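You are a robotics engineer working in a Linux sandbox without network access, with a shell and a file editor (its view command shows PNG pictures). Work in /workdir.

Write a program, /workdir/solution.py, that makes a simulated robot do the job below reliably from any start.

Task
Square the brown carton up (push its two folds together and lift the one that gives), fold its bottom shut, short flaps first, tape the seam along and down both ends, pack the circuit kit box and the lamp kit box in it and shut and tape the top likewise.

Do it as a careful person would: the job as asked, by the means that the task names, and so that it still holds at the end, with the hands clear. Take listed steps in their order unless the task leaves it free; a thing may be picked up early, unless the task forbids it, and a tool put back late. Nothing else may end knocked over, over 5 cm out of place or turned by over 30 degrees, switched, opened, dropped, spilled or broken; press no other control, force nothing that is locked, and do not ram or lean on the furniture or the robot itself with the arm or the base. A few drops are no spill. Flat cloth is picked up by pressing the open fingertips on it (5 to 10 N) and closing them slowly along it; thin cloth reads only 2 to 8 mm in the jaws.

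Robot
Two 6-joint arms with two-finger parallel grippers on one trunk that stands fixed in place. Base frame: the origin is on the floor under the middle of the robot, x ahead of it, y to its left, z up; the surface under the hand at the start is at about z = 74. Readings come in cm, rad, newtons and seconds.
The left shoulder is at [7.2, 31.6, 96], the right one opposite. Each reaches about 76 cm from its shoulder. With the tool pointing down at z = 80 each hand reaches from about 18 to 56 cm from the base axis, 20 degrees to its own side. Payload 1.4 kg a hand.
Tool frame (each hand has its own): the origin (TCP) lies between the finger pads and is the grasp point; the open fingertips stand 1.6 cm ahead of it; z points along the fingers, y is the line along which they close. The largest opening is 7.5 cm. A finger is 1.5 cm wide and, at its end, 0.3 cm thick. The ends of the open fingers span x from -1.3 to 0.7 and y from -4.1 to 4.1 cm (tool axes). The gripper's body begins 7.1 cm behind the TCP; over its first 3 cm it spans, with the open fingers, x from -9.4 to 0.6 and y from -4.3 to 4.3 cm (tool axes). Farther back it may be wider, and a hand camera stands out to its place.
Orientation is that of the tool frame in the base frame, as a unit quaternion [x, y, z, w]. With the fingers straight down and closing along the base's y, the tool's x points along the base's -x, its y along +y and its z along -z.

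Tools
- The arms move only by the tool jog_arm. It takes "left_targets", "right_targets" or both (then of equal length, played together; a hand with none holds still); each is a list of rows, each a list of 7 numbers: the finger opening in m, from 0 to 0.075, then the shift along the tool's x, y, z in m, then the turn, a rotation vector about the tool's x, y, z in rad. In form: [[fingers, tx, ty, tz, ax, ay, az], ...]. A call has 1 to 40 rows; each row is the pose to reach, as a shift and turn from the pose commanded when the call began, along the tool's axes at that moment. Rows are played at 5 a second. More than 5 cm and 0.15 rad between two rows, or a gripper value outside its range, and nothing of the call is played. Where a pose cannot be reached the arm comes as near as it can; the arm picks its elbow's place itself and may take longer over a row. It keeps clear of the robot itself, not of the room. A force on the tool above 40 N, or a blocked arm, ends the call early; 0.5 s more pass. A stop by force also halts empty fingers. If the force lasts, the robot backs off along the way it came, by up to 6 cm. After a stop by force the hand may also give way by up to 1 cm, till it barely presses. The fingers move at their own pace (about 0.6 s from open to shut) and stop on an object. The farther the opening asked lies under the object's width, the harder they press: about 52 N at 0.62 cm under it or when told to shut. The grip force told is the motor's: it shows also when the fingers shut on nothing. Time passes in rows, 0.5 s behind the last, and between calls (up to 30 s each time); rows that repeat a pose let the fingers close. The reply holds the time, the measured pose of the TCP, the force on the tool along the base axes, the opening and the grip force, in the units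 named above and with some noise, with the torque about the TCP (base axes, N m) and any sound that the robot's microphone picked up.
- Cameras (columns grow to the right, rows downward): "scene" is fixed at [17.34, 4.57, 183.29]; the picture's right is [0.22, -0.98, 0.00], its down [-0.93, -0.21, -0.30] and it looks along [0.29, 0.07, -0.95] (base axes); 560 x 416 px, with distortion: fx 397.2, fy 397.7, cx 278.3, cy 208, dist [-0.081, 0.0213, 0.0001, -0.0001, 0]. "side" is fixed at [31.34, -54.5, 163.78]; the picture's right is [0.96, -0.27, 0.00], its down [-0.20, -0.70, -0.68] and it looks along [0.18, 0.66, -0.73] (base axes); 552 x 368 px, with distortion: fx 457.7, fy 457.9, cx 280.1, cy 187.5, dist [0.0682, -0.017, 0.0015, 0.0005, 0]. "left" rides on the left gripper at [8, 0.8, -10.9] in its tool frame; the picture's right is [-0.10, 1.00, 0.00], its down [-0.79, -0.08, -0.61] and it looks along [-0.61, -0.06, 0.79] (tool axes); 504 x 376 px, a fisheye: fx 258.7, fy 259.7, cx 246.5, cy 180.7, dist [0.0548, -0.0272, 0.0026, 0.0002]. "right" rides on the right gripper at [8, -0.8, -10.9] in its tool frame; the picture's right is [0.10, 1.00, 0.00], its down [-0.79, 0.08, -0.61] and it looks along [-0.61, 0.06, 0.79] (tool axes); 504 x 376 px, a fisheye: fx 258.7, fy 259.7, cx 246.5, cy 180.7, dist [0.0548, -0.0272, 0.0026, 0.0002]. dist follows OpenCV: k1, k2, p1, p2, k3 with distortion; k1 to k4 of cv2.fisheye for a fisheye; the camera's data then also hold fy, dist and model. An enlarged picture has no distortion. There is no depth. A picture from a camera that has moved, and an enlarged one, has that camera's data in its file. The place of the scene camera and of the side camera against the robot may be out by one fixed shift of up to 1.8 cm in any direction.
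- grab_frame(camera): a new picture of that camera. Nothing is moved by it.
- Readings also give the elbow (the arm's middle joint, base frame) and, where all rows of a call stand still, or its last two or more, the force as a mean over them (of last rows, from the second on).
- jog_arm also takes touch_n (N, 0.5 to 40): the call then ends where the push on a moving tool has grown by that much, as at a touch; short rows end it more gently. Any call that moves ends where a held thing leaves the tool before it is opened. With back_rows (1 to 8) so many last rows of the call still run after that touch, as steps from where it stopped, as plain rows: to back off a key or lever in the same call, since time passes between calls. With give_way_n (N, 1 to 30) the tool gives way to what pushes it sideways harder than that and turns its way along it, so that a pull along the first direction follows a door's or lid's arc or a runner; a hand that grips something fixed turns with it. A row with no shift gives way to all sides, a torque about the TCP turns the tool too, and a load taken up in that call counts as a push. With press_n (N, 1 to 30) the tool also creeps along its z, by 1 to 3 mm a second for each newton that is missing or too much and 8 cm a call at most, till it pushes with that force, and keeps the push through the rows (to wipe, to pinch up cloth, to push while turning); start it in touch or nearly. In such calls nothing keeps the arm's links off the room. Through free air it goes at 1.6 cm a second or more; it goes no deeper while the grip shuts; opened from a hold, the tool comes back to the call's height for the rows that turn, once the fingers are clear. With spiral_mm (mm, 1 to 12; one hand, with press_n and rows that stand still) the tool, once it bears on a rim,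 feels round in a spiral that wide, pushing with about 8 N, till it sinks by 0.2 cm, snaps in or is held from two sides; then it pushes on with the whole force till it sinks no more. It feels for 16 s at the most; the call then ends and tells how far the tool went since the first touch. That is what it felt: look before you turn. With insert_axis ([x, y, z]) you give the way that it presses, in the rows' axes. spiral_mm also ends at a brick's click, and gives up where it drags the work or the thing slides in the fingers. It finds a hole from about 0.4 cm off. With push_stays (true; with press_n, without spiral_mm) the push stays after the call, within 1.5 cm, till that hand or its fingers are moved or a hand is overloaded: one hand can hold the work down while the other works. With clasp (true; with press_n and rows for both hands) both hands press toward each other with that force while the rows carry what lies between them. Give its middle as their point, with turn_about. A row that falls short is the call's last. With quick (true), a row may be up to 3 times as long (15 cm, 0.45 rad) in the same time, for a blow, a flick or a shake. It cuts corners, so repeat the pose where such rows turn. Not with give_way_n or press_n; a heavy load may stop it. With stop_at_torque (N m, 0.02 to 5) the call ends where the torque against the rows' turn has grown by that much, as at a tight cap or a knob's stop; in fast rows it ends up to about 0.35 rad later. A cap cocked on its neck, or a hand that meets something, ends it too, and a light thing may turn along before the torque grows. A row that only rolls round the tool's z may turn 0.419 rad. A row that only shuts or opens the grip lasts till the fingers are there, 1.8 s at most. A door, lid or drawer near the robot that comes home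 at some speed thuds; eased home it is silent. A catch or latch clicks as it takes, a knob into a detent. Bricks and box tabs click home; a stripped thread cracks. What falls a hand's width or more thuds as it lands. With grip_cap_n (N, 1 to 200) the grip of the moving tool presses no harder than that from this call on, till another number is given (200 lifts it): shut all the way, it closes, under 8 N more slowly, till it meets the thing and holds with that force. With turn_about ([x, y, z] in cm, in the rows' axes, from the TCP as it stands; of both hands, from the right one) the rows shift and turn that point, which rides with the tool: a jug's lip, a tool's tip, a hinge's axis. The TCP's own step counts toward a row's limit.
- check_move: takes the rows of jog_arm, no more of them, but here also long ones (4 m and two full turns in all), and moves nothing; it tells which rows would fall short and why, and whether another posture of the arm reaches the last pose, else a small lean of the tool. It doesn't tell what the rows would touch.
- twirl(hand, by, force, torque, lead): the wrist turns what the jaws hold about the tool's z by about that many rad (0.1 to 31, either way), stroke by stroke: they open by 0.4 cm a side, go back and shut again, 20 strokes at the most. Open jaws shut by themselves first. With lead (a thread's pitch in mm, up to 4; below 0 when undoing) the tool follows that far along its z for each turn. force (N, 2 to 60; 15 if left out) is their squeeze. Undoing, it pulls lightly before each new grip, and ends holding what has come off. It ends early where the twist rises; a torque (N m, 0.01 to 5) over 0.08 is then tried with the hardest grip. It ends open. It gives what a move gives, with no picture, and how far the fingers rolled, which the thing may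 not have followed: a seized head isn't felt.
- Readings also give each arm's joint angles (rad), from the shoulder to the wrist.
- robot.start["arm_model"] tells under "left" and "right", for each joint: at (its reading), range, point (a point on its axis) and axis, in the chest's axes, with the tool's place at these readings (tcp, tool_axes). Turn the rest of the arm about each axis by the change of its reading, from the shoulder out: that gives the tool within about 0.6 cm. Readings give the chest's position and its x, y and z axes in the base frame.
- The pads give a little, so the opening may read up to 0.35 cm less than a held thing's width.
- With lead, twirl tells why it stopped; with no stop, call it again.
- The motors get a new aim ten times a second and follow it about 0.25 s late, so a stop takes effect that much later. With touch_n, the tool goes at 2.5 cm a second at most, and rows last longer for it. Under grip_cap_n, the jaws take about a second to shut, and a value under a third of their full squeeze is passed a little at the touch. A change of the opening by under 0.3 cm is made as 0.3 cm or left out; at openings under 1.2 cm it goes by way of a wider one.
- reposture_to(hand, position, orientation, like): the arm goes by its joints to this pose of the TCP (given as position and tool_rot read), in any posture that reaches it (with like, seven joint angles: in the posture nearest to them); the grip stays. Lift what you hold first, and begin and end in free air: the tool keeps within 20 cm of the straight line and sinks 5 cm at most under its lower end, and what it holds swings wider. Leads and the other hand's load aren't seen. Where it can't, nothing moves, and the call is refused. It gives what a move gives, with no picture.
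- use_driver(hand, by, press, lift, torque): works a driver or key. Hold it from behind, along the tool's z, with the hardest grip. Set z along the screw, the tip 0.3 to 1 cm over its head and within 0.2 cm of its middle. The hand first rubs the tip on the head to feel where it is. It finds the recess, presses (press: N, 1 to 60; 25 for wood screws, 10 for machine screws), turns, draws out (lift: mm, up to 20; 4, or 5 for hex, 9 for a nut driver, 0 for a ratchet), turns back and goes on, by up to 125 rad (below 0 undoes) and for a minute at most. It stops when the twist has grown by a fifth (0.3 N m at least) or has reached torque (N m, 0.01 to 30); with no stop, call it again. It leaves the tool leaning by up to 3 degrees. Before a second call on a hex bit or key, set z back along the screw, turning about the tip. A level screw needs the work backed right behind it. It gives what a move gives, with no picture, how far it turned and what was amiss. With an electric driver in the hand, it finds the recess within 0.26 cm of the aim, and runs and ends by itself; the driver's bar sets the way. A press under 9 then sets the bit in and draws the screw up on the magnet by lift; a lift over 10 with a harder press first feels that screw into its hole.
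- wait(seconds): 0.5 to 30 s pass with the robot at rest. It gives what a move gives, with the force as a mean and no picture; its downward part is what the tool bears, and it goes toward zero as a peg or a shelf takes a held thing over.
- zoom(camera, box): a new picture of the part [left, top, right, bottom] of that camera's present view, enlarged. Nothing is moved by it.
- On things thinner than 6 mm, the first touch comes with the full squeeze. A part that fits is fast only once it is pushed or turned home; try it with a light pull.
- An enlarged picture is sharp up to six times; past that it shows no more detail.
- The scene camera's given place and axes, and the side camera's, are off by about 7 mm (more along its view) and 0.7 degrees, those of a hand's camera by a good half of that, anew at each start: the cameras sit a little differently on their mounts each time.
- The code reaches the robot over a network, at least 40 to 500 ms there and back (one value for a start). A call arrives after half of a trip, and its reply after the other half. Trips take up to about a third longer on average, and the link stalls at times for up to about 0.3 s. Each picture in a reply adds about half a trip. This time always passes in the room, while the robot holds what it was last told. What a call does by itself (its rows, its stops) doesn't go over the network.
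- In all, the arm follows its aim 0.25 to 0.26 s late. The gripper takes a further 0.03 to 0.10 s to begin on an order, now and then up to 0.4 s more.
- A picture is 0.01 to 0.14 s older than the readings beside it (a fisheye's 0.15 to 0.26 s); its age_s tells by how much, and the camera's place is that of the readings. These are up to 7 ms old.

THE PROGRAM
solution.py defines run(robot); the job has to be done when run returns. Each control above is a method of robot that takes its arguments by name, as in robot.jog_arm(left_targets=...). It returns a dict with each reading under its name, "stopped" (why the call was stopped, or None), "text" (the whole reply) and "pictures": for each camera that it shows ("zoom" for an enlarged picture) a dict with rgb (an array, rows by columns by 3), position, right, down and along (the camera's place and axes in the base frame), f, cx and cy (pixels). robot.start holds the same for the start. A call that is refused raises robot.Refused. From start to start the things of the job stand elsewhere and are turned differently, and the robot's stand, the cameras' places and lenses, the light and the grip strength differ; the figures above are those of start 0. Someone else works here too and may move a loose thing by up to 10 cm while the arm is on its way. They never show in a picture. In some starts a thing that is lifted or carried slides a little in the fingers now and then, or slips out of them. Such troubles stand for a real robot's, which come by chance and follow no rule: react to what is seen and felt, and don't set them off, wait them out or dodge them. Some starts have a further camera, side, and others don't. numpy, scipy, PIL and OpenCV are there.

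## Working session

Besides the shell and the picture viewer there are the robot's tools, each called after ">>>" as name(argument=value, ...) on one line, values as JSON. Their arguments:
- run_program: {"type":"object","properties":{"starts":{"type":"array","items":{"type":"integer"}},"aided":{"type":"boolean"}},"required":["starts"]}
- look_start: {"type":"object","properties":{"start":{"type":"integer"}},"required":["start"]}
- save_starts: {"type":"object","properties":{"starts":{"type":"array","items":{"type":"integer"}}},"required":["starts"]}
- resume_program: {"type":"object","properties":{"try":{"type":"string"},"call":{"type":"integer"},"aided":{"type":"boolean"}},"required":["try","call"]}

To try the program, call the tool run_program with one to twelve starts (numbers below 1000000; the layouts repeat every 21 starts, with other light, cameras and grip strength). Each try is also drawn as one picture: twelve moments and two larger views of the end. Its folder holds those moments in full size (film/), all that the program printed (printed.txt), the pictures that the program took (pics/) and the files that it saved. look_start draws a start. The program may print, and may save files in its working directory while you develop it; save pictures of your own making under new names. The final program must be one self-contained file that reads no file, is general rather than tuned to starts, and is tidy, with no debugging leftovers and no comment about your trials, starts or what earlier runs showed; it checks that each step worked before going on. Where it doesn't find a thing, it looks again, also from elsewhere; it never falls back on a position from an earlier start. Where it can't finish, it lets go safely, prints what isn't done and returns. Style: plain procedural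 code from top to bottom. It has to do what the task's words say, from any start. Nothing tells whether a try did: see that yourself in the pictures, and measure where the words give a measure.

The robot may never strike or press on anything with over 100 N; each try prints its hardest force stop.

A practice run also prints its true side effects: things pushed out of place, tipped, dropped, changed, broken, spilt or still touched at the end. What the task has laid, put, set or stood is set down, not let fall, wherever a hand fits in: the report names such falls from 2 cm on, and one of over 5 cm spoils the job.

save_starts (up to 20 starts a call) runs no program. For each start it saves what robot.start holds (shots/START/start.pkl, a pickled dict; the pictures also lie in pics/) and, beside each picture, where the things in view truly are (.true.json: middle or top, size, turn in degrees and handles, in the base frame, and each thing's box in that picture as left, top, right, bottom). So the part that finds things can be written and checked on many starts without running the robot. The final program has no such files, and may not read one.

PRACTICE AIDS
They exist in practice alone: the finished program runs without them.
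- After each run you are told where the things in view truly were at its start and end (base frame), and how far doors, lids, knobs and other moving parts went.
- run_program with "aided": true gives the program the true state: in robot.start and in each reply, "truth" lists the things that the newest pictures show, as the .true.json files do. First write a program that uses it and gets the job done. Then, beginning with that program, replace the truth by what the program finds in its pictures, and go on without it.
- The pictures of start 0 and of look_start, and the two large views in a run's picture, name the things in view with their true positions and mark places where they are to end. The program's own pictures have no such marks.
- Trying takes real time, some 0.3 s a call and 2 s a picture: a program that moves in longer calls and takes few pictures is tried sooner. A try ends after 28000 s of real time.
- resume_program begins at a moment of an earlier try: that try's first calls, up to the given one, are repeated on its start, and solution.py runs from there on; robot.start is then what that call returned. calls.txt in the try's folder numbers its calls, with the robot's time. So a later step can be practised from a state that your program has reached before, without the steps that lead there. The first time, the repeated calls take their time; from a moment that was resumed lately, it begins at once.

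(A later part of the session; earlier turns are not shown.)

```bash
cd /workdir && cat src/kin.py src/motion.py
```

```text
import itertools
import re

import cv2
import numpy as np
from scipy.spatial.transform import Rotation


# All lengths are in cm. Poses are 4 x 4 matrices in the base frame.
HANDS = ("left", "right")
UP = np.array([0.0, 0.0, 1.0])
TABLE = 74.0
BASE = {"left": np.array([6.0, 30.0, 96.0]), "right": np.array([6.0, -30.0, 96.0])}
WRIST = np.array([-4.4, 0.0, -16.63])
TOOL0 = np.array([[0.0, 0, 1], [0, 1, 0], [-1, 0, 0]])
LOW = np.array([-2.57, -1.53, 0.33, -1.53, -1.53, -2.05])
HIGH = np.array([2.57, 2.05, 3.045, 1.53, 1.53, 2.05])
STIFF = np.array([250.0, 350.0, 350.0, 17.0, 15.0, 15.0])
FLEX = np.radians([0.0, 0.04, 0.035, 0.3, 0.2, 2.5])


# ---------------------------------------------------------------- geometry

def unit(v):
    return np.asarray(v, float) / np.linalg.norm(v)


def cross(a, b):
    return np.array([a[1] * b[2] - a[2] * b[1], a[2] * b[0] - a[0] * b[2], a[0] * b[1] - a[1] * b[0]])


def spin(axis, rad):
    c, s = np.cos(rad), np.sin(rad)
    return np.array([[[1, 0, 0], [0, c, -s], [0, s, c]], [[c, 0, s], [0, 1, 0], [-s, 0, c]], [[c, -s, 0], [s, c, 0], [0, 0, 1]]]["xyz".index(axis)])


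def rot(axis, deg):
    return spin(axis, np.radians(deg))


def frame(p, R=np.eye(3)):
    T = np.eye(4)
    T[:3, :3], T[:3, 3] = R, p
    return T


def twist(v):
    """The pose of a shift and a rotation vector."""
    return frame(v[:3], cv2.Rodrigues(np.array(v[3:6], float))[0])


def turn_of(R):
    return Rotation.from_matrix(R[:3, :3]).as_rotvec()


def at(T, p):
    return np.asarray(p, float) @ T[:3, :3].T + T[:3, 3]


def inv(T):
    return frame(-T[:3, 3] @ T[:3, :3], T[:3, :3].T)


def blend(A, B, s):
    R = A[:3, :3] @ cv2.Rodrigues(s * turn_of(inv(A) @ B))[0]
    return frame(A[:3, 3] + s * (B[:3, 3] - A[:3, 3]), R)


def apart(A, B):
    cosine = (np.trace(A[:3, :3].T @ B[:3, :3]) - 1) / 2
    return np.linalg.norm(A[:3, 3] - B[:3, 3]), np.arccos(np.clip(cosine, -1, 1))


def tool(heading, down, roll=0.0):
    """Fingers along a compass heading and pitched down; at roll 0 the jaws are level and the camera is underneath."""
    return rot("z", heading) @ rot("y", down) @ rot("x", roll) @ TOOL0


def tip(point, R, spot=(-0.3, 0.0, 1.6)):
    """The tool pose that puts a spot of the tool (the fingertips if none is named) at a point."""
    return frame(np.asarray(point, float) - R @ spot, R)


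# ---------------------------------------------------------------- arm model

def chain(hand, q):
    """Points on the six joint axes, the axes and the tool pose, for joint angles q."""
    R1 = spin("z", q[0])
    R2 = R1 @ spin("y", q[1])
    R3 = R2 @ spin("y", q[2] - np.pi / 2)
    R4 = R3 @ spin("y", q[3])
    R5 = R4 @ spin("z", q[4])
    R = R5 @ spin("x", q[5]) @ TOOL0
    shoulder = BASE[hand] + 2 * R1[:, 0]
    elbow = shoulder + 26.4 * R2[:, 2]
    cuff = elbow + R3 @ [24.5, 0, 6]
    wrist = cuff + 7.4 * R4[:, 0]
    points = np.array([BASE[hand], shoulder, elbow, cuff, wrist, wrist])
    axes = np.array([UP, R1[:, 1], R1[:, 1], R1[:, 1], R4[:, 2], R5[:, 0]])
    return points, axes, frame(wrist - R @ WRIST, R)


def joints(hand, T):
    """Joint angles for a tool pose, and the reach to spare."""
    w = at(T, WRIST) - BASE[hand]
    a1 = np.arctan2(w[1], w[0])
    M = spin("z", -a1) @ T[:3, :3] @ TOOL0.T
    a5 = np.arcsin(np.clip(M[1, 0], -1, 1))
    pitch = np.arctan2(-M[2, 0], M[0, 0])
    a6 = np.arctan2(-M[1, 2], M[1, 1])
    r = np.hypot(w[0], w[1]) - 2.0 - 7.4 * np.cos(pitch)
    h = w[2] + 7.4 * np.sin(pitch)
    d = np.hypot(r, h)
    upper, fore = 26.4, np.hypot(24.5, 6.0)
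    bend = np.arccos(np.clip((d * d - upper * upper - fore * fore) / (2 * upper * fore), -1, 1))
    a2 = np.arctan2(r, h) - np.arctan2(fore * np.sin(bend), upper + fore * np.cos(bend))
    a3 = bend + np.arctan2(6.0, 24.5)
    a4 = (pitch - (a2 + a3 - np.pi / 2) + np.pi) % (2 * np.pi) - np.pi
    return np.array([a1, a2, a3, a4, a5, a6]), upper + fore - d


def torques(points, axes, force, point):
    """Joint torques (N m) of a force (N) at a point."""
    return np.einsum("ij,ij->i", axes, np.cross(point - points, force)) / 100


def droop(hand, q):
    """How far the arm's own weight bends each joint behind its reading."""
    P, A, T = chain(hand, q)
    masses = [((P[1] + P[2]) / 2, 1.2), ((P[2] + P[3]) / 2, 1.0), ((P[3] + P[4]) / 2, 0.45), (P[4] + 3 * A[5], 0.4), (at(T, [-4, 0, -9]), 0.7)]
    return FLEX * sum(torques(P, A, -9.8 * kg * UP, p) * (np.arange(6) <= link + 1) for link, (p, kg) in enumerate(masses))


ARM = {hand: {"zero": np.zeros(6), "stand": np.eye(4), "mount": np.eye(4), "load": (0.0, np.zeros(3))} for hand in HANDS}


def true_pose(hand, q):
    """Where the tool is when the joints read q."""
    return ARM[hand]["stand"] @ chain(hand, q + ARM[hand]["zero"] + droop(hand, q))[2]


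def reading_for(hand, T):
    """What the joints read when the tool is at T, and the reach to spare."""
    q, spare = joints(hand, inv(ARM[hand]["stand"]) @ T)
    q = q - ARM[hand]["zero"]
    return q - droop(hand, q), spare


def margin(hand, T):
    """Room to the nearest joint limit in degrees; a centimetre of spare reach counts as 5."""
    q, spare = joints(hand, inv(ARM[hand]["stand"]) @ T)
    q = q - ARM[hand]["zero"]
    return min(np.degrees(min((q - LOW).min(), (HIGH - q).min())), 5 * spare)


def swing(hand, A, B, n=8):
    """Poses from A to B with the joints turning evenly."""
    a, b = reading_for(hand, A)[0], reading_for(hand, B)[0]
    return [true_pose(hand, a + s * (b - a)) for s in np.linspace(0, 1, n + 1)[1:-1]] + [B]


def aside(hand, T, deg):
    """A pose swung about the arm's first joint."""
    return frame(BASE[hand], rot("z", deg)) @ frame(-BASE[hand]) @ T


def balls(hand, T, gap):
    """The hand, its camera and the forearm as rows of x, y, z and radius."""
    finger = [(-0.3, 1.0, 0.6), (-0.6, -0.5, 0.8), (-0.3, -2.5, 0.9), (-2.2, -2.5, 0.9), (-0.5, -5, 1.1), (-3, -5, 1.1),
              (-5, -5.5, 1.1), (-8.3, -7.3, 1.1), (-4.4, -7.3, 1.1), (-0.5, -7.3, 1.1)]
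    side = 0.8 if hand == "left" else -0.8
    B = [[x, s * (gap / 2 + r - 0.4), z, r] for s in (-1, 1) for x, z, r in finger]
    B += [[x, y, -8.8, 1.5] for x in (-8, -4.4, -0.8) for y in (-2.9, 0, 2.9)]
    B += [[-4.4, 0, z, 3.2] for z in (-12, -16, -19.5)]
    B = np.array(B + [[2, side, -11.3, 0.7], [5, side, -11.3, 0.7], [8.6, side, -11.4, 1.7]])
    B[:, :3] = at(T, B[:, :3])
    P, A, _ = chain(hand, joints(hand, T)[0])
    arm = [[*(P[4] + 6 * A[4]), 3.5], [*P[3], 4.0]] + [[*(P[3] + s * (P[2] - P[3])), 3.8] for s in (0.25, 0.5, 0.75, 1)]
    return np.vstack([B, arm])


def gap_to(B, box, half):
    """Distance from each ball to a box with that pose and those half sizes."""
    q = np.abs(at(inv(box), B[:, :3])) - half
    return np.linalg.norm(np.maximum(q, 0), axis=1) + np.minimum(q.max(1), 0) - B[:, 3]


def hand_gap(left, right, left_gap=0.0, right_gap=0.0):
    A, B = balls("left", left, left_gap), balls("right", right, right_gap)
    return (np.linalg.norm(A[:, None, :3] - B[None, :, :3], axis=2) - A[:, None, 3] - B[None, :, 3]).min()


BEAM = (frame([3, 0, 85]), np.array([13.5, 44, 4.5]))


def clear(hand, T, gap, boxes=()):
    """Room between an arm and the table, the robot's own beam and the given boxes."""
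    B = balls(hand, T, gap)
    behind = (B[:, :3] - T[:3, 3]) @ T[:3, 2] < -4
    return min([(B[behind, 2] - B[behind, 3] - TABLE).min()] + [gap_to(B, *box).min() for box in [BEAM, *boxes]])


def ease(hand, poses, gap=0.0, boxes=(), least=-np.inf):
    """How easily a hand takes some poses, up to 12: its joints' margin, with each centimetre of room counted as 5.
    The count is given up once it falls under the least that matters."""
    worst = 12.0
    for T in poses:
        worst = min(worst, margin(hand, T)) if worst > least else worst
    for T in poses:
        worst = min(worst, 5 * clear(hand, T, gap, boxes)) if worst > least else worst
    return worst


def choose(options, score):
    """The best of some (cost, option) pairs, by score(option, least) less the cost, and its score."""
    best = (-np.inf, None, -np.inf)
    for cost, option in sorted(options, key=lambda pair: pair[0]):
        if 12 - cost <= best[0]:
            break
        value = score(option, best[0] + cost)
        if value - cost > best[0]:
            best = (value - cost, option, value)
    return best[1:]


# ---------------------------------------------------------------- moving

STATE = {}
NO_PUSH = (np.zeros(3), np.array([0.0, 0.0, 1.6]))


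def note(reply):
    """Keep the readings of a reply."""
    STATE["heard"] = STATE.get("heard", "") + str(reply.get("heard") or "")
    for hand, arm in ARM.items():
        if hand + "_position" in reply:
            arm["read"] = frame(reply[hand + "_position"], Rotation.from_quat(reply[hand + "_tool_rot"]).as_matrix())
            arm["q"] = joints(hand, arm["read"])[0]
            arm["pose"] = true_pose(hand, arm["q"])
            arm["force"] = np.array(reply[hand + "_force"])
            arm["gap"] = reply[hand + "_finger_gap"]
    return reply


def call(name, **arguments):
    return note(getattr(STATE["robot"], name)(**arguments))


def adopt(hand):
    """Take the measured pose as the commanded one."""
    arm = ARM[hand]
    arm.update(sent=arm["read"], aim=arm["pose"], trim=np.zeros(6), lead=np.zeros(6), push=NO_PUSH)


def resync(hand, T=None):
    """Give the controller an absolute pose, so that what it was told last is known again."""
    arm = ARM[hand]
    T = arm["pose"] if T is None else T
    carried = lead(hand, T, *NO_PUSH)
    sent = chain(hand, np.clip(reading_for(hand, T)[0] + carried, LOW, HIGH))[2]
    call("reposture_to", hand=hand, position=sent[:3, 3].tolist(), orientation=Rotation.from_matrix(sent[:3, :3]).as_quat().tolist())
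    arm.update(sent=sent, aim=T, trim=np.zeros(6), lead=carried, push=NO_PUSH)


def lead(hand, T, force, spot):
    """How far each soft joint has to be told beyond its place to bear its load and to exert a force with a spot of the tool."""
    P, A, _ = chain(hand, joints(hand, T)[0])
    weight, centre = ARM[hand]["load"]
    return (torques(P, A, force, at(T, spot)) + torques(P, A, weight * UP, at(T, centre))) / STIFF


def lag(hand):
    """How far each joint is from where the aim needs it, leaving out the direction in which the tool pushes."""
    arm = ARM[hand]
    force, spot = arm["push"]
    along = force / max(np.linalg.norm(force), 1e-9)
    short = along * (along @ (at(arm["pose"], spot) - at(arm["aim"], spot)))
    return reading_for(hand, frame(short) @ arm["aim"])[0] - arm["q"]


def move(left=None, right=None, step=3.0, turn=0.12, hold=0, fresh=False, learn=(), **options):
    """Move one hand or both through waypoints; tell why the move was stopped, if it was.

    A waypoint is a pose, (pose, opening), (pose, opening, force) or (pose, opening, force, spot of the tool that exerts
    it); an opening of None stays as it is. The hands reach their n-th waypoints together. The hands named in learn add
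    their present lag to a trim of their joints, which lasts until a move is fresh.
    """
    ways = {hand: way if isinstance(way, list) else [way] for hand, way in zip(HANDS, (left, right)) if way is not None}
    count = max(map(len, ways.values()))
    knots = {}
    for hand, way in ways.items():
        arm = ARM[hand]
        trim = np.clip(arm["trim"] + lag(hand), -0.2, 0.2) if hand in learn else arm["trim"]
        knots[hand] = [{key: arm[key] for key in ("aim", "grip", "lead", "trim")}]
        for i, point in enumerate(way + way[-1:] * (count - len(way))):
            point = point if isinstance(point, tuple) else (point,)
            pose, grip, force, spot = point + (None, *NO_PUSH)[len(point) - 1:]
            knots[hand].append({"aim": pose, "grip": knots[hand][-1]["grip"] if grip is None else grip, "push": (force, spot),
                                "lead": lead(hand, pose, force, spot), "trim": trim * (1 - fresh * (i + 1) / count)})
    path = {hand: [] for hand in knots}
    for i in range(count):
        parts = 1
        for a, b in (k[i:i + 2] for k in knots.values()):
            far, angle = apart(a["aim"], b["aim"])
            more = np.abs(a["lead"] + a["trim"] - b["lead"] - b["trim"]) @ [50, 50, 40, 25, 18, 5]
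            parts = max(parts, int(np.ceil((far + more / 3) / step)), int(np.ceil((angle + more / 25) / turn)))
        for hand, k in knots.items():
            for s in np.arange(1, parts + 1) / parts:
                row = {key: k[i][key] + s * (k[i + 1][key] - k[i][key]) for key in ("grip", "lead", "trim")}
                row.update(aim=blend(k[i]["aim"], k[i + 1]["aim"], s), push=k[i + 1]["push"])
                row["sent"] = chain(hand, np.clip(reading_for(hand, row["aim"])[0] + row["lead"] + row["trim"], LOW, HIGH))[2]
                path[hand].append(row)
    for rows in path.values():
        rows += rows[-1:] * hold
    return play(path, options)


def play(path, options):
    """Send the rows of a path, in as many calls as it takes."""
    done, total = 0, len(next(iter(path.values())))
    while done < total:
        targets, first = {}, {hand: {key: ARM[hand][key] for key in rows[0]} for hand, rows in path.items()}
        for hand, rows in path.items():
            steps = [(row["grip"], inv(ARM[hand]["sent"]) @ row["sent"]) for row in rows[done:done + 40]]
            targets[hand + "_targets"] = [[float(np.clip(grip, 0, 7.5)) / 100, *(D[:3, 3] / 100).tolist(), *turn_of(D).tolist()] for grip, D in steps]
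        stopped = call("jog_arm", **targets, **options)["stopped"]
        if not stopped:
            done = min(done + 40, total)
            for hand, rows in path.items():
                ARM[hand].update(rows[done - 1])
            continue
        found = re.search(r"row (\d+)", stopped)
        reached = min(done + (int(found.group(1)) if found else 1), total)
        for hand, rows in path.items():
            arm = ARM[hand]
            line = [first[hand]] + rows[done:reached]
            passed = [blend(a["sent"], b["sent"], s) for a, b in zip(line, line[1:]) for s in np.linspace(0, 1, 6)]
            sent = min(passed, key=lambda T: np.dot(apart(T, arm["read"]), [1, 10]))
            if "measured one" in stopped and (len(path) == 1 or hand + " hand" in stopped):
                sent = arm["read"]
            arm.update(sent=sent, aim=true_pose(hand, joints(hand, sent)[0]), trim=np.zeros(6), lead=np.zeros(6), push=NO_PUSH, grip=rows[reached - 1]["grip"])
        if "held thing left" not in stopped:
            return stopped
        done = reached
    return None


def miss(hand):
    """How far the tool is from its aim."""
    return ARM[hand]["pose"][:3, 3] - ARM[hand]["aim"][:3, 3]


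def settle(*hands, rounds=3, within=0.15):
    """Trim the joints until the tools are at their aims."""
    for _ in range(rounds):
        ways = {}
        for hand in hands:
            arm = ARM[hand]
            if np.dot(apart(arm["pose"], true_pose(hand, arm["q"] + lag(hand))), [1, 6]) > within:
                ways[hand] = (arm["aim"], None, *arm["push"])
        if not ways or move(**ways, step=1.0, hold=1, learn=hands):
            break


def shifted(hand, by):
    return frame(by) @ ARM[hand]["aim"]
```

```bash
cd /workdir && cat src/sight.py
```

```text
# ---------------------------------------------------------------- seeing

MOUNT = {camera: np.eye(4) for camera in ("left", "right", "scene")}
TINT = {}
GREEN = np.array([-0.21, -0.145])
COLOUR = {"card": (0.22, -0.33), "yellow": (0.1, -0.9), "purple": (0.4, 0.33), "red": (0.8, -0.1), "orange": (0.35, -0.85)}
WIDE = np.array([[400.0, 0, 560], [0, 400, 340], [0, 0, 1]])
GRID = np.mgrid[15:105:0.5, -75:75:0.5].transpose(1, 2, 0)
PARK = (24, 48, 99, 0, 85, 0)
VIEWS = [(30, 28, 103, -35, 20, -100), (45, 12, 95, -100, 20, -100), (45, 18, 90, -95, 58, 0), (55, 30, 90, 20, 40, -70),
         (27, 17, 90, 15, 60, 25), (48, 15, 95, -5, 20, 100), (45, 12, 90, -40, 20, 100), (25, 20, 90, -10, 80, 90)]


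def block(low, high):
    """The six faces of a cuboid."""
    cube = [np.roll([s, a, b], k) for k in range(3) for s in (-1, 1) for a, b in ((-1, -1), (-1, 1), (1, 1), (1, -1))]
    return (np.add(low, high) + np.reshape(cube, (6, 4, 3)) * np.subtract(high, low)) / 2


def drum(x, y, radius, low, high):
    """The faces of an upright cylinder."""
    half = radius * np.tan(np.pi / 16)
    return np.vstack([at(frame([x, y, 0], rot("z", a)), block([-radius, -half, low], [radius, half, high])) for a in np.arange(0, 180, 22.5)])


KIT = block([-7.95, -2.35, 0], [7.95, 2.35, 6.45])
SHAPES = {
    "carton": {"card": np.vstack([block([-18.4, -12.7, 0], [3.5, 12.7, 0.35]), block([3.5, -12.45, 0.3], [18.4, 12.45, 0.7]),
                                       block([-18.4, -12.45, 0.35], [-3.5, 12.45, 0.8]), block([-3.5, -12.7, 0.9], [18.4, 12.7, 1.25])])},
    "circuit kit box": {"purple": KIT},
    "lamp kit box": {"yellow": KIT},
    "tape gun": {"orange": drum(-10.7, 6.2, 5.3, 0.6, 5.4), "red": block([-29.5, 2.6, 1.4], [-16.8, 4.6, 4.5])},
}
PLACE = {}


def placed(x, y, yaw, z=0.0):
    return frame([x, y, TABLE + z], rot("z", yaw))


def place_of(T):
    return np.array([T[0, 3], T[1, 3], np.degrees(np.arctan2(T[1, 0], T[0, 0]))])


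def moved(shape, place):
    return [(colour, at(placed(*place), faces)) for colour, faces in shape.items()]


def mirrored(hand, x, y, z, heading, down, roll):
    """A pose that is written for the left hand, for either hand."""
    side = 1 if hand == "left" else -1
    return frame([x, side * y, z], tool(side * heading, down, side * roll))


def lens(shot):
    return np.array([[shot["f"], 0, shot["cx"]], [0, shot.get("fy", shot["f"]), shot["cy"]], [0, 0, 1]])


def given_pose(shot):
    return frame(shot["position"], Rotation.from_matrix(np.column_stack([shot["right"], shot["down"], shot["along"]])).as_matrix())


def eye(picture):
    """Where the camera of a picture truly stood."""
    camera = picture["camera"]
    carrier = true_pose(camera, picture["q"]) if camera in HANDS else np.eye(4)
    return carrier @ picture["seat"] @ MOUNT[camera]


def project(picture, points):
    p = at(inv(picture["eye"]), points) @ picture["lens"].T
    return np.clip(p[..., :2] / np.maximum(p[..., 2:], 1e-3), -1e4, 1e4)


def look(camera="scene", centre=None, reach=25.0):
    """A new picture without distortion: of a hand's camera, of the whole scene, or of the scene round a point."""
    if camera in HANDS:
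        shot = call("grab_frame", camera=camera)["pictures"][camera]
        rgb = cv2.fisheye.undistortImage(shot["rgb"], lens(shot), np.array(shot["dist"], float), Knew=WIDE, new_size=(1120, 700))
        picture = {"rgb": rgb, "lens": WIDE, "seat": inv(ARM[camera]["read"]) @ given_pose(shot), "q": ARM[camera]["q"]}
    else:
        whole = STATE["scene"]
        box = size = np.array([0, 0, *whole["size"]])
        if centre is not None:
            middle = project({"eye": given_pose(whole), "lens": lens(whole)}, centre)
            half = whole["f"] * reach / np.linalg.norm(np.subtract(centre, whole["position"]))
            middle = np.clip(middle, half / 2, size[2:] - half / 2)
            box = np.clip(np.r_[middle - half, middle + half], 0, np.tile(size[2:], 2))
        shot = call("zoom", camera=camera, box=[int(b) for b in box])["pictures"]["zoom"]
        picture = {"rgb": shot["rgb"], "lens": lens(shot), "seat": given_pose(shot)}
    logs = np.log(cv2.GaussianBlur(picture["rgb"].astype(np.float32), (0, 0), 1.0) + 4)
    picture.update(camera=camera, chroma=logs[..., ::2] - logs[..., 1:2])
    picture["eye"] = eye(picture)
    return picture


def learn_tints(pictures):
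    """Each camera's colour cast, from how it shows the green table."""
    for camera in {p["camera"] for p in pictures}:
        colours = np.vstack([p["chroma"][::4, ::4][p["rgb"][::4, ::4, 1] > 45] for p in pictures if p["camera"] == camera])
        TINT[camera] = np.median(colours[colours[:, 0] < np.percentile(colours[:, 0], 8) + 0.06], axis=0) - GREEN


def likeness(picture, colour):
    """+1 where a picture shows a colour, -1 where it shows the table, 0 elsewhere."""
    if colour not in picture:
        axis = np.array(COLOUR[colour]) - GREEN
        x = picture["chroma"] - TINT[picture["camera"]] - GREEN
        along, beside = x @ (axis / (axis @ axis)), x @ unit([axis[1], -axis[0]])
        near = (np.abs(beside) < 0.11 + 0.12 * np.clip(along, 0, 2) * np.linalg.norm(axis)) & (along < 2) & (picture["rgb"].max(2) > 12)
        picture[colour] = (np.clip(2 * along - 1, -1, 1) * near).astype(np.float32)
    return picture[colour]


def sample(picture, colour, points):
    """The likeness to a colour that a picture shows at a two-dimensional array of points."""
    return cv2.remap(likeness(picture, colour), project(picture, points).astype(np.float32), None, cv2.INTER_LINEAR)


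def top_view(picture, colour, height):
    return sample(picture, colour, np.dstack([GRID, np.full(GRID.shape[:2], TABLE + height)]))


def search(pictures, shape, yaws):
    """The place on the table where the footprint of a shape suits the pictures best."""
    views = {colour: sum(top_view(p, colour, 0.7 * faces[..., 2].max()) for p in pictures) for colour, faces in shape.items()}
    best = (-np.inf,)
    for yaw in yaws:
        score = 0
        for colour, faces in moved(shape, (0, 0, yaw)):
            inside = np.zeros((129, 129), np.float32)
            for quad in faces:
                cv2.fillConvexPoly(inside, np.rint(2 * quad[:, 1::-1] + 64).astype(np.int32), 1)
            ring = cv2.dilate(inside, np.ones((9, 9))) - inside
            score = score + cv2.filter2D(views[colour], -1, inside / inside.sum() - 0.5 * ring / ring.sum(), borderType=cv2.BORDER_CONSTANT)
        best = max(best, (score.max(), *GRID.reshape(-1, 2)[score.argmax()], yaw))
    return np.array(best[1:])


def dots(faces):
    """Points along the sides of faces."""
    s = np.linspace(0.05, 0.95, 10)[:, None, None, None]
    return (faces * (1 - s) + np.roll(faces, -1, axis=1) * s).reshape(-1, 3)


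def outline(picture, colour, faces, reach):
    """The dots of some faces that are seen on their outline, the outward normals there, how far out the outline is seen
    (in pixels) and how many dots nothing else hides."""
    corners, points = project(picture, faces), project(picture, dots(faces))
    size = np.array(picture["rgb"].shape[1::-1])
    ahead = (at(inv(picture["eye"]), faces)[..., 2] > 3).all(1)
    mask = np.zeros(size[::-1], np.float32)
    for quad in corners[ahead]:
        cv2.fillConvexPoly(mask, (16 * quad).astype(np.int32), 1, shift=4)
    side = np.roll(corners, -1, axis=1) - corners
    normal = side[..., ::-1] * [1, -1] / (np.linalg.norm(side, axis=2, keepdims=True) + 1e-9)
    normal *= np.sign((normal * (corners - corners.mean(1, keepdims=True))).sum(2, keepdims=True)) * ahead[:, None, None]
    normal = np.tile(normal.reshape(-1, 2), (10, 1))

    def profile(image, index, steps):
        xy = (points[index, None] + normal[index, None] * steps[:, None]).astype(np.float32)
        return cv2.remap(image, xy, None, cv2.INTER_LINEAR) if len(index) else xy[..., 0]

    index = np.flatnonzero(((points > 2) & (points < size - 3)).all(1) & normal.any(1))
    index = index[profile(mask, index, np.array([1.5, 5.0])).max(1) < 0.3]
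    index = index[np.unique((points[index] // 7) @ [1, 1000], return_index=True)[1]]
    sums = np.pad(profile(likeness(picture, colour), index, np.arange(-reach - 5, reach + 5) + 0.5).cumsum(1), ((0, 0), (1, 0)))
    inner, outer = sums[:, 5:-5] - sums[:, :-10], sums[:, 10:] - sums[:, 5:-5]
    best = (inner - outer - 0.02 * np.abs(np.arange(-reach, reach + 1))).argmax(1)
    plain = (np.abs(sums[:, reach + 4] - sums[:, reach]) > 2.2) & (np.abs(sums[:, reach + 10] - sums[:, reach + 6]) > 2.2)
    inner, outer = inner[np.arange(len(best)), best], outer[np.arange(len(best)), best]
    seen = (inner > 1.8) & (outer < -1.8)
    return index[seen], normal[index[seen]], (best - reach + (inner + outer) / 2)[seen], np.sum(seen | plain)


def fit(pictures, model, guess, spread, reaches=(40, 25, 15, 8, 5)):
    """Fit the numbers of a model, which gives colours and faces, to the outlines in some pictures.

    Gives the numbers, their uncertainties and the share of the outlines that is seen where the model has it.
    """
    values, spread = np.array(guess, float), np.array(spread, float)

    def across(values, found):
        points = [dots(faces) for _, faces in model(values)]
        return np.concatenate([(project(p, P[f[0]]) * f[1]).sum(1) for (p, P), f in zip(itertools.product(pictures, points), found)])

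    for reach in reaches:
        found = [outline(p, *part, reach) for p, part in itertools.product(pictures, model(values))]
        off, now = np.concatenate([f[2] for f in found]), across(values, found)
        J = 100 * np.array([across(values + d, found) - now for d in np.diag(spread / 100)]).T
        change = np.zeros(len(values))
        for _ in range(5):
            weighted = J.T * 0.15 / ((reach / 5) ** 2 + (off - J @ change) ** 2)
            doubt = np.linalg.inv(weighted @ J + np.eye(len(values)))
            change = doubt @ (weighted @ off - (values - guess) / spread)
        values += change * spread
    model(values)
    return values, np.sqrt(np.diag(doubt)) * spread, np.sum(np.abs(off - J @ change) < 2.5) / max(1, sum(f[3] for f in found))


def locate(pictures, shape, guess):
    """The place of a shape near a guess, or None if the pictures do not bear it out."""
    place, doubt, share = fit(pictures, lambda v: moved(shape, v), guess, [5, 5, 15])
    if os.environ.get("V") or share < .65: print("  locate", list(shape), f1(doubt, 2), round(share, 2)) #D
    return place if share > 0.5 and (doubt < [0.25, 0.25, 1.3]).all() else None


def survey(picture):
    """Map how far each place on the table is from its edge, or from anything on it but the things of the job."""
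    free = (top_view(picture, "card", 0) < -0.3).astype(np.uint8)
    taken, lens_at = np.zeros_like(free), picture["eye"][:3, 3]
    for name, place in PLACE.items():
        points = np.vstack([faces for _, faces in moved(SHAPES[name], place)]).reshape(-1, 3) - lens_at
        shadow = lens_at + points * (TABLE - lens_at[2]) / points[:, 2:]
        cv2.fillConvexPoly(taken, cv2.convexHull(np.rint(2 * (shadow[:, :2] - GRID[0, 0])[:, ::-1]).astype(np.int32)), 1)
    table = cv2.fillConvexPoly(np.zeros_like(free), cv2.convexHull(cv2.findNonZero(cv2.erode(free, np.ones((5, 5))))), 1)
    free = cv2.medianBlur(free | cv2.dilate(taken, np.ones((5, 5))) & cv2.dilate(table, np.ones((5, 5))), 5)
    STATE["room"] = (cv2.distanceTransform(free, cv2.DIST_L2, 5) - cv2.distanceTransform(1 - free, cv2.DIST_L2, 5)) / 2


def rim(T, x, y):
    """Points round a level rectangle with these half sizes."""
    return at(T, [[a * x, b * y, 0] for a in (-1, -0.5, 0, 0.5, 1) for b in (-1, 0, 1)])


def room(points):
    """How far the outermost of some points is inside the free part of the table."""
    index = np.clip(np.rint(2 * (points[:, :2] - GRID[0, 0])).astype(int), 0, np.array(GRID.shape[:2]) - 1)
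    return STATE["room"][index[:, 0], index[:, 1]].min()


def set_errors(errors, pictures):
    """Put errors into the model: per arm those of its joints, stand and camera, then the scene camera's and the table's height."""
    for hand, e in zip(HANDS, errors[:36].reshape(2, 3, 6)):
        ARM[hand].update(zero=e[0].copy(), stand=frame(BASE[hand] + errors[42] * UP) @ twist(e[1]) @ frame(-BASE[hand]))
        MOUNT[hand] = twist(e[2])
    MOUNT["scene"] = twist(errors[36:42])
    for picture in pictures:
        picture["eye"] = eye(picture)


def adjust(pictures, names):
    """Fit the errors of the arms and cameras, and the places of some things, to the pictures."""
    def model(values):
        set_errors(values[:43], pictures)
        return [part for name, place in zip(names, values[43:].reshape(-1, 3)) for part in moved(SHAPES[name], place)]

    arm = [0.045] * 6 + [0.5, 0.5, 0.3, 0.007, 0.007, 0.002] + [0.3] * 3 + [0.008] * 3
    spread = arm * 2 + [1.3] * 3 + [0.014] * 3 + [0.7] + [4, 4, 8] * len(names)
    values, _, share = fit(pictures, model, np.r_[np.zeros(43), np.ravel([PLACE[name] for name in names])], spread, (80, 50, 30, 20, 12, 8, 5, 4))
    PLACE.update(zip(names, values[43:].reshape(-1, 3)))
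    return share


# ---------------------------------------------------------------- getting about

class Stuck(Exception):
    """A step could not be done."""


def bounds(name, place=None):
    """The pose and half sizes of the box round a thing."""
    points = np.vstack(list(SHAPES[name].values())).reshape(-1, 3)
    low, high = points.min(0), points.max(0)
    return placed(*(PLACE[name] if place is None else place)) @ frame((low + high) / 2), (high - low) / 2


def look_at(name, place=None):
    box, half = bounds(name, place)
    return look("scene", box[:3, 3], np.linalg.norm(half) + 7)


def boxes_of(name):
    if name != "tape gun":
        return [bounds(name)]
    parts = (([-10.7, 6.2], [4.9, 4.9]), ([-22, 3.6], [7.5, 1.2]), ([-4, 1.5], [5.5, 3]))
    return [(placed(*PLACE[name]) @ frame([*middle, 2.9]), np.array([*half, 2.9])) for middle, half in parts]


def obstacles(*but):
    return [box for name in PLACE if name not in but for box in boxes_of(name)]


def distance(points, boxes):
    """How far the nearest of some points is from the nearest of some boxes."""
    return min([np.inf] + [gap_to(np.c_[points, np.zeros(len(points))], *box).min() for box in boxes])


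def raised(hand, T, by):
    """A pose lifted by that much, or as near to it as the arm gets."""
    return true_pose(hand, np.clip(reading_for(hand, frame(by * UP) @ T)[0], LOW + 0.1, HIGH - 0.1)) if by else T


def travel(left=None, right=None, but=()):
    """Bring hands to (pose, opening) through free air, over whatever stands in the way."""
    ways = {}
    for hand, goal in zip(HANDS, (left, right)):
        if goal is not None:
            (B, opening), A, routes = goal, ARM[hand]["aim"], []
            for up, down in sorted(itertools.product((0, 4, 9, 15), repeat=2), key=sum):
                route = [raised(hand, A, up)] + swing(hand, raised(hand, A, up), raised(hand, B, down), 8)
                routes.append((min(clear(hand, T, max(opening, ARM[hand]["grip"]), obstacles(*but)) for T in route), route))
                if routes[-1][0] > 2.5:
                    break
            route = max(routes, key=lambda r: r[0])[1]
            ways[hand] = [route[0]] + [(T, opening) for T in route[1:] + [B]]
    return move(**ways, step=4.2, turn=0.125, hold=1, fresh=True)


def park(*hands):
    travel(**{hand: (mirrored(hand, *PARK), 0) for hand in hands})


def find(name, hands=HANDS):
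    """Look for a thing: where it was, then all over the table, then with the given hands out of the way and through their cameras."""
    shape, yaws = SHAPES[name], np.arange(-180, 180 if name == "tape gun" else 0, 6)
    last = PLACE.get(name)
    for stage in range(4):
        if stage == 0 and last is not None:
            place = locate([look_at(name)], shape, last)
        else:
            pictures = []
            if stage == 3:
                for view in VIEWS[2:5]:
                    travel(**{hand: (raised(hand, mirrored(hand, *view), 4), 0) for hand in hands})
                    pictures += [look(hand) for hand in hands]
            if stage >= 2 and hands:
                park(*hands)
            guess = search(pictures + [look()], shape, yaws)
            place = locate(pictures + [look_at(name, guess)], shape, guess)
        if place is not None:
            if name != "tape gun":
                place[2] += 180 * np.round(((-90 if last is None else last[2]) - place[2]) / 180)
            PLACE[name] = place
            return placed(*place)
    raise Stuck(f"the {name} is not to be seen")


def calibrate():
    """Find the things, and the errors of the arms and cameras, by looking at the things from many sides."""
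    names = ["carton", "circuit kit box", "lamp kit box"]
    park(*HANDS)
    for _ in range(3):
        pictures = [look()]
        learn_tints(pictures)
        for name in names:
            pictures.append(look("scene", find(name)[:3, 3], 26 if name == "carton" else 16))
        for views in zip(VIEWS, VIEWS[::-1]):
            move(**{hand: swing(hand, ARM[hand]["aim"], mirrored(hand, *view), 6) for hand, view in zip(HANDS, views)}, step=4.5, turn=0.14, hold=2)
            pictures += [look(hand) for hand in HANDS]
        park(*HANDS)
        before = [PLACE[name] for name in names]
        if max(np.abs(at(find(name), [8, 0, 0]) - at(placed(*place), [8, 0, 0])).max() for name, place in zip(names, before)) > 0.6:
            continue
        learn_tints(pictures)
        share = adjust(pictures, names)
        for hand, arm in ARM.items():
            arm.update(pose=true_pose(hand, arm["q"]), aim=true_pose(hand, joints(hand, arm["sent"])[0]))
        if share > 0.5:
            gun = locate(pictures, SHAPES["tape gun"], search(pictures, SHAPES["tape gun"], range(-180, 180, 6)))
            PLACE["tape gun"] = gun if gun is not None else place_of(find("tape gun"))
            survey(pictures[0])
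            return
    raise Stuck("the cameras do not agree on where the things are")


def begin(robot):
    whole = robot.start["pictures"]["scene"]
    STATE.update(robot=robot, packed=[], scene={**whole, "rgb": None, "size": whole["rgb"].shape[1::-1]})
    note(robot.start)
    for hand in HANDS:
        adopt(hand)
        ARM[hand]["grip"] = ARM[hand]["gap"]
```

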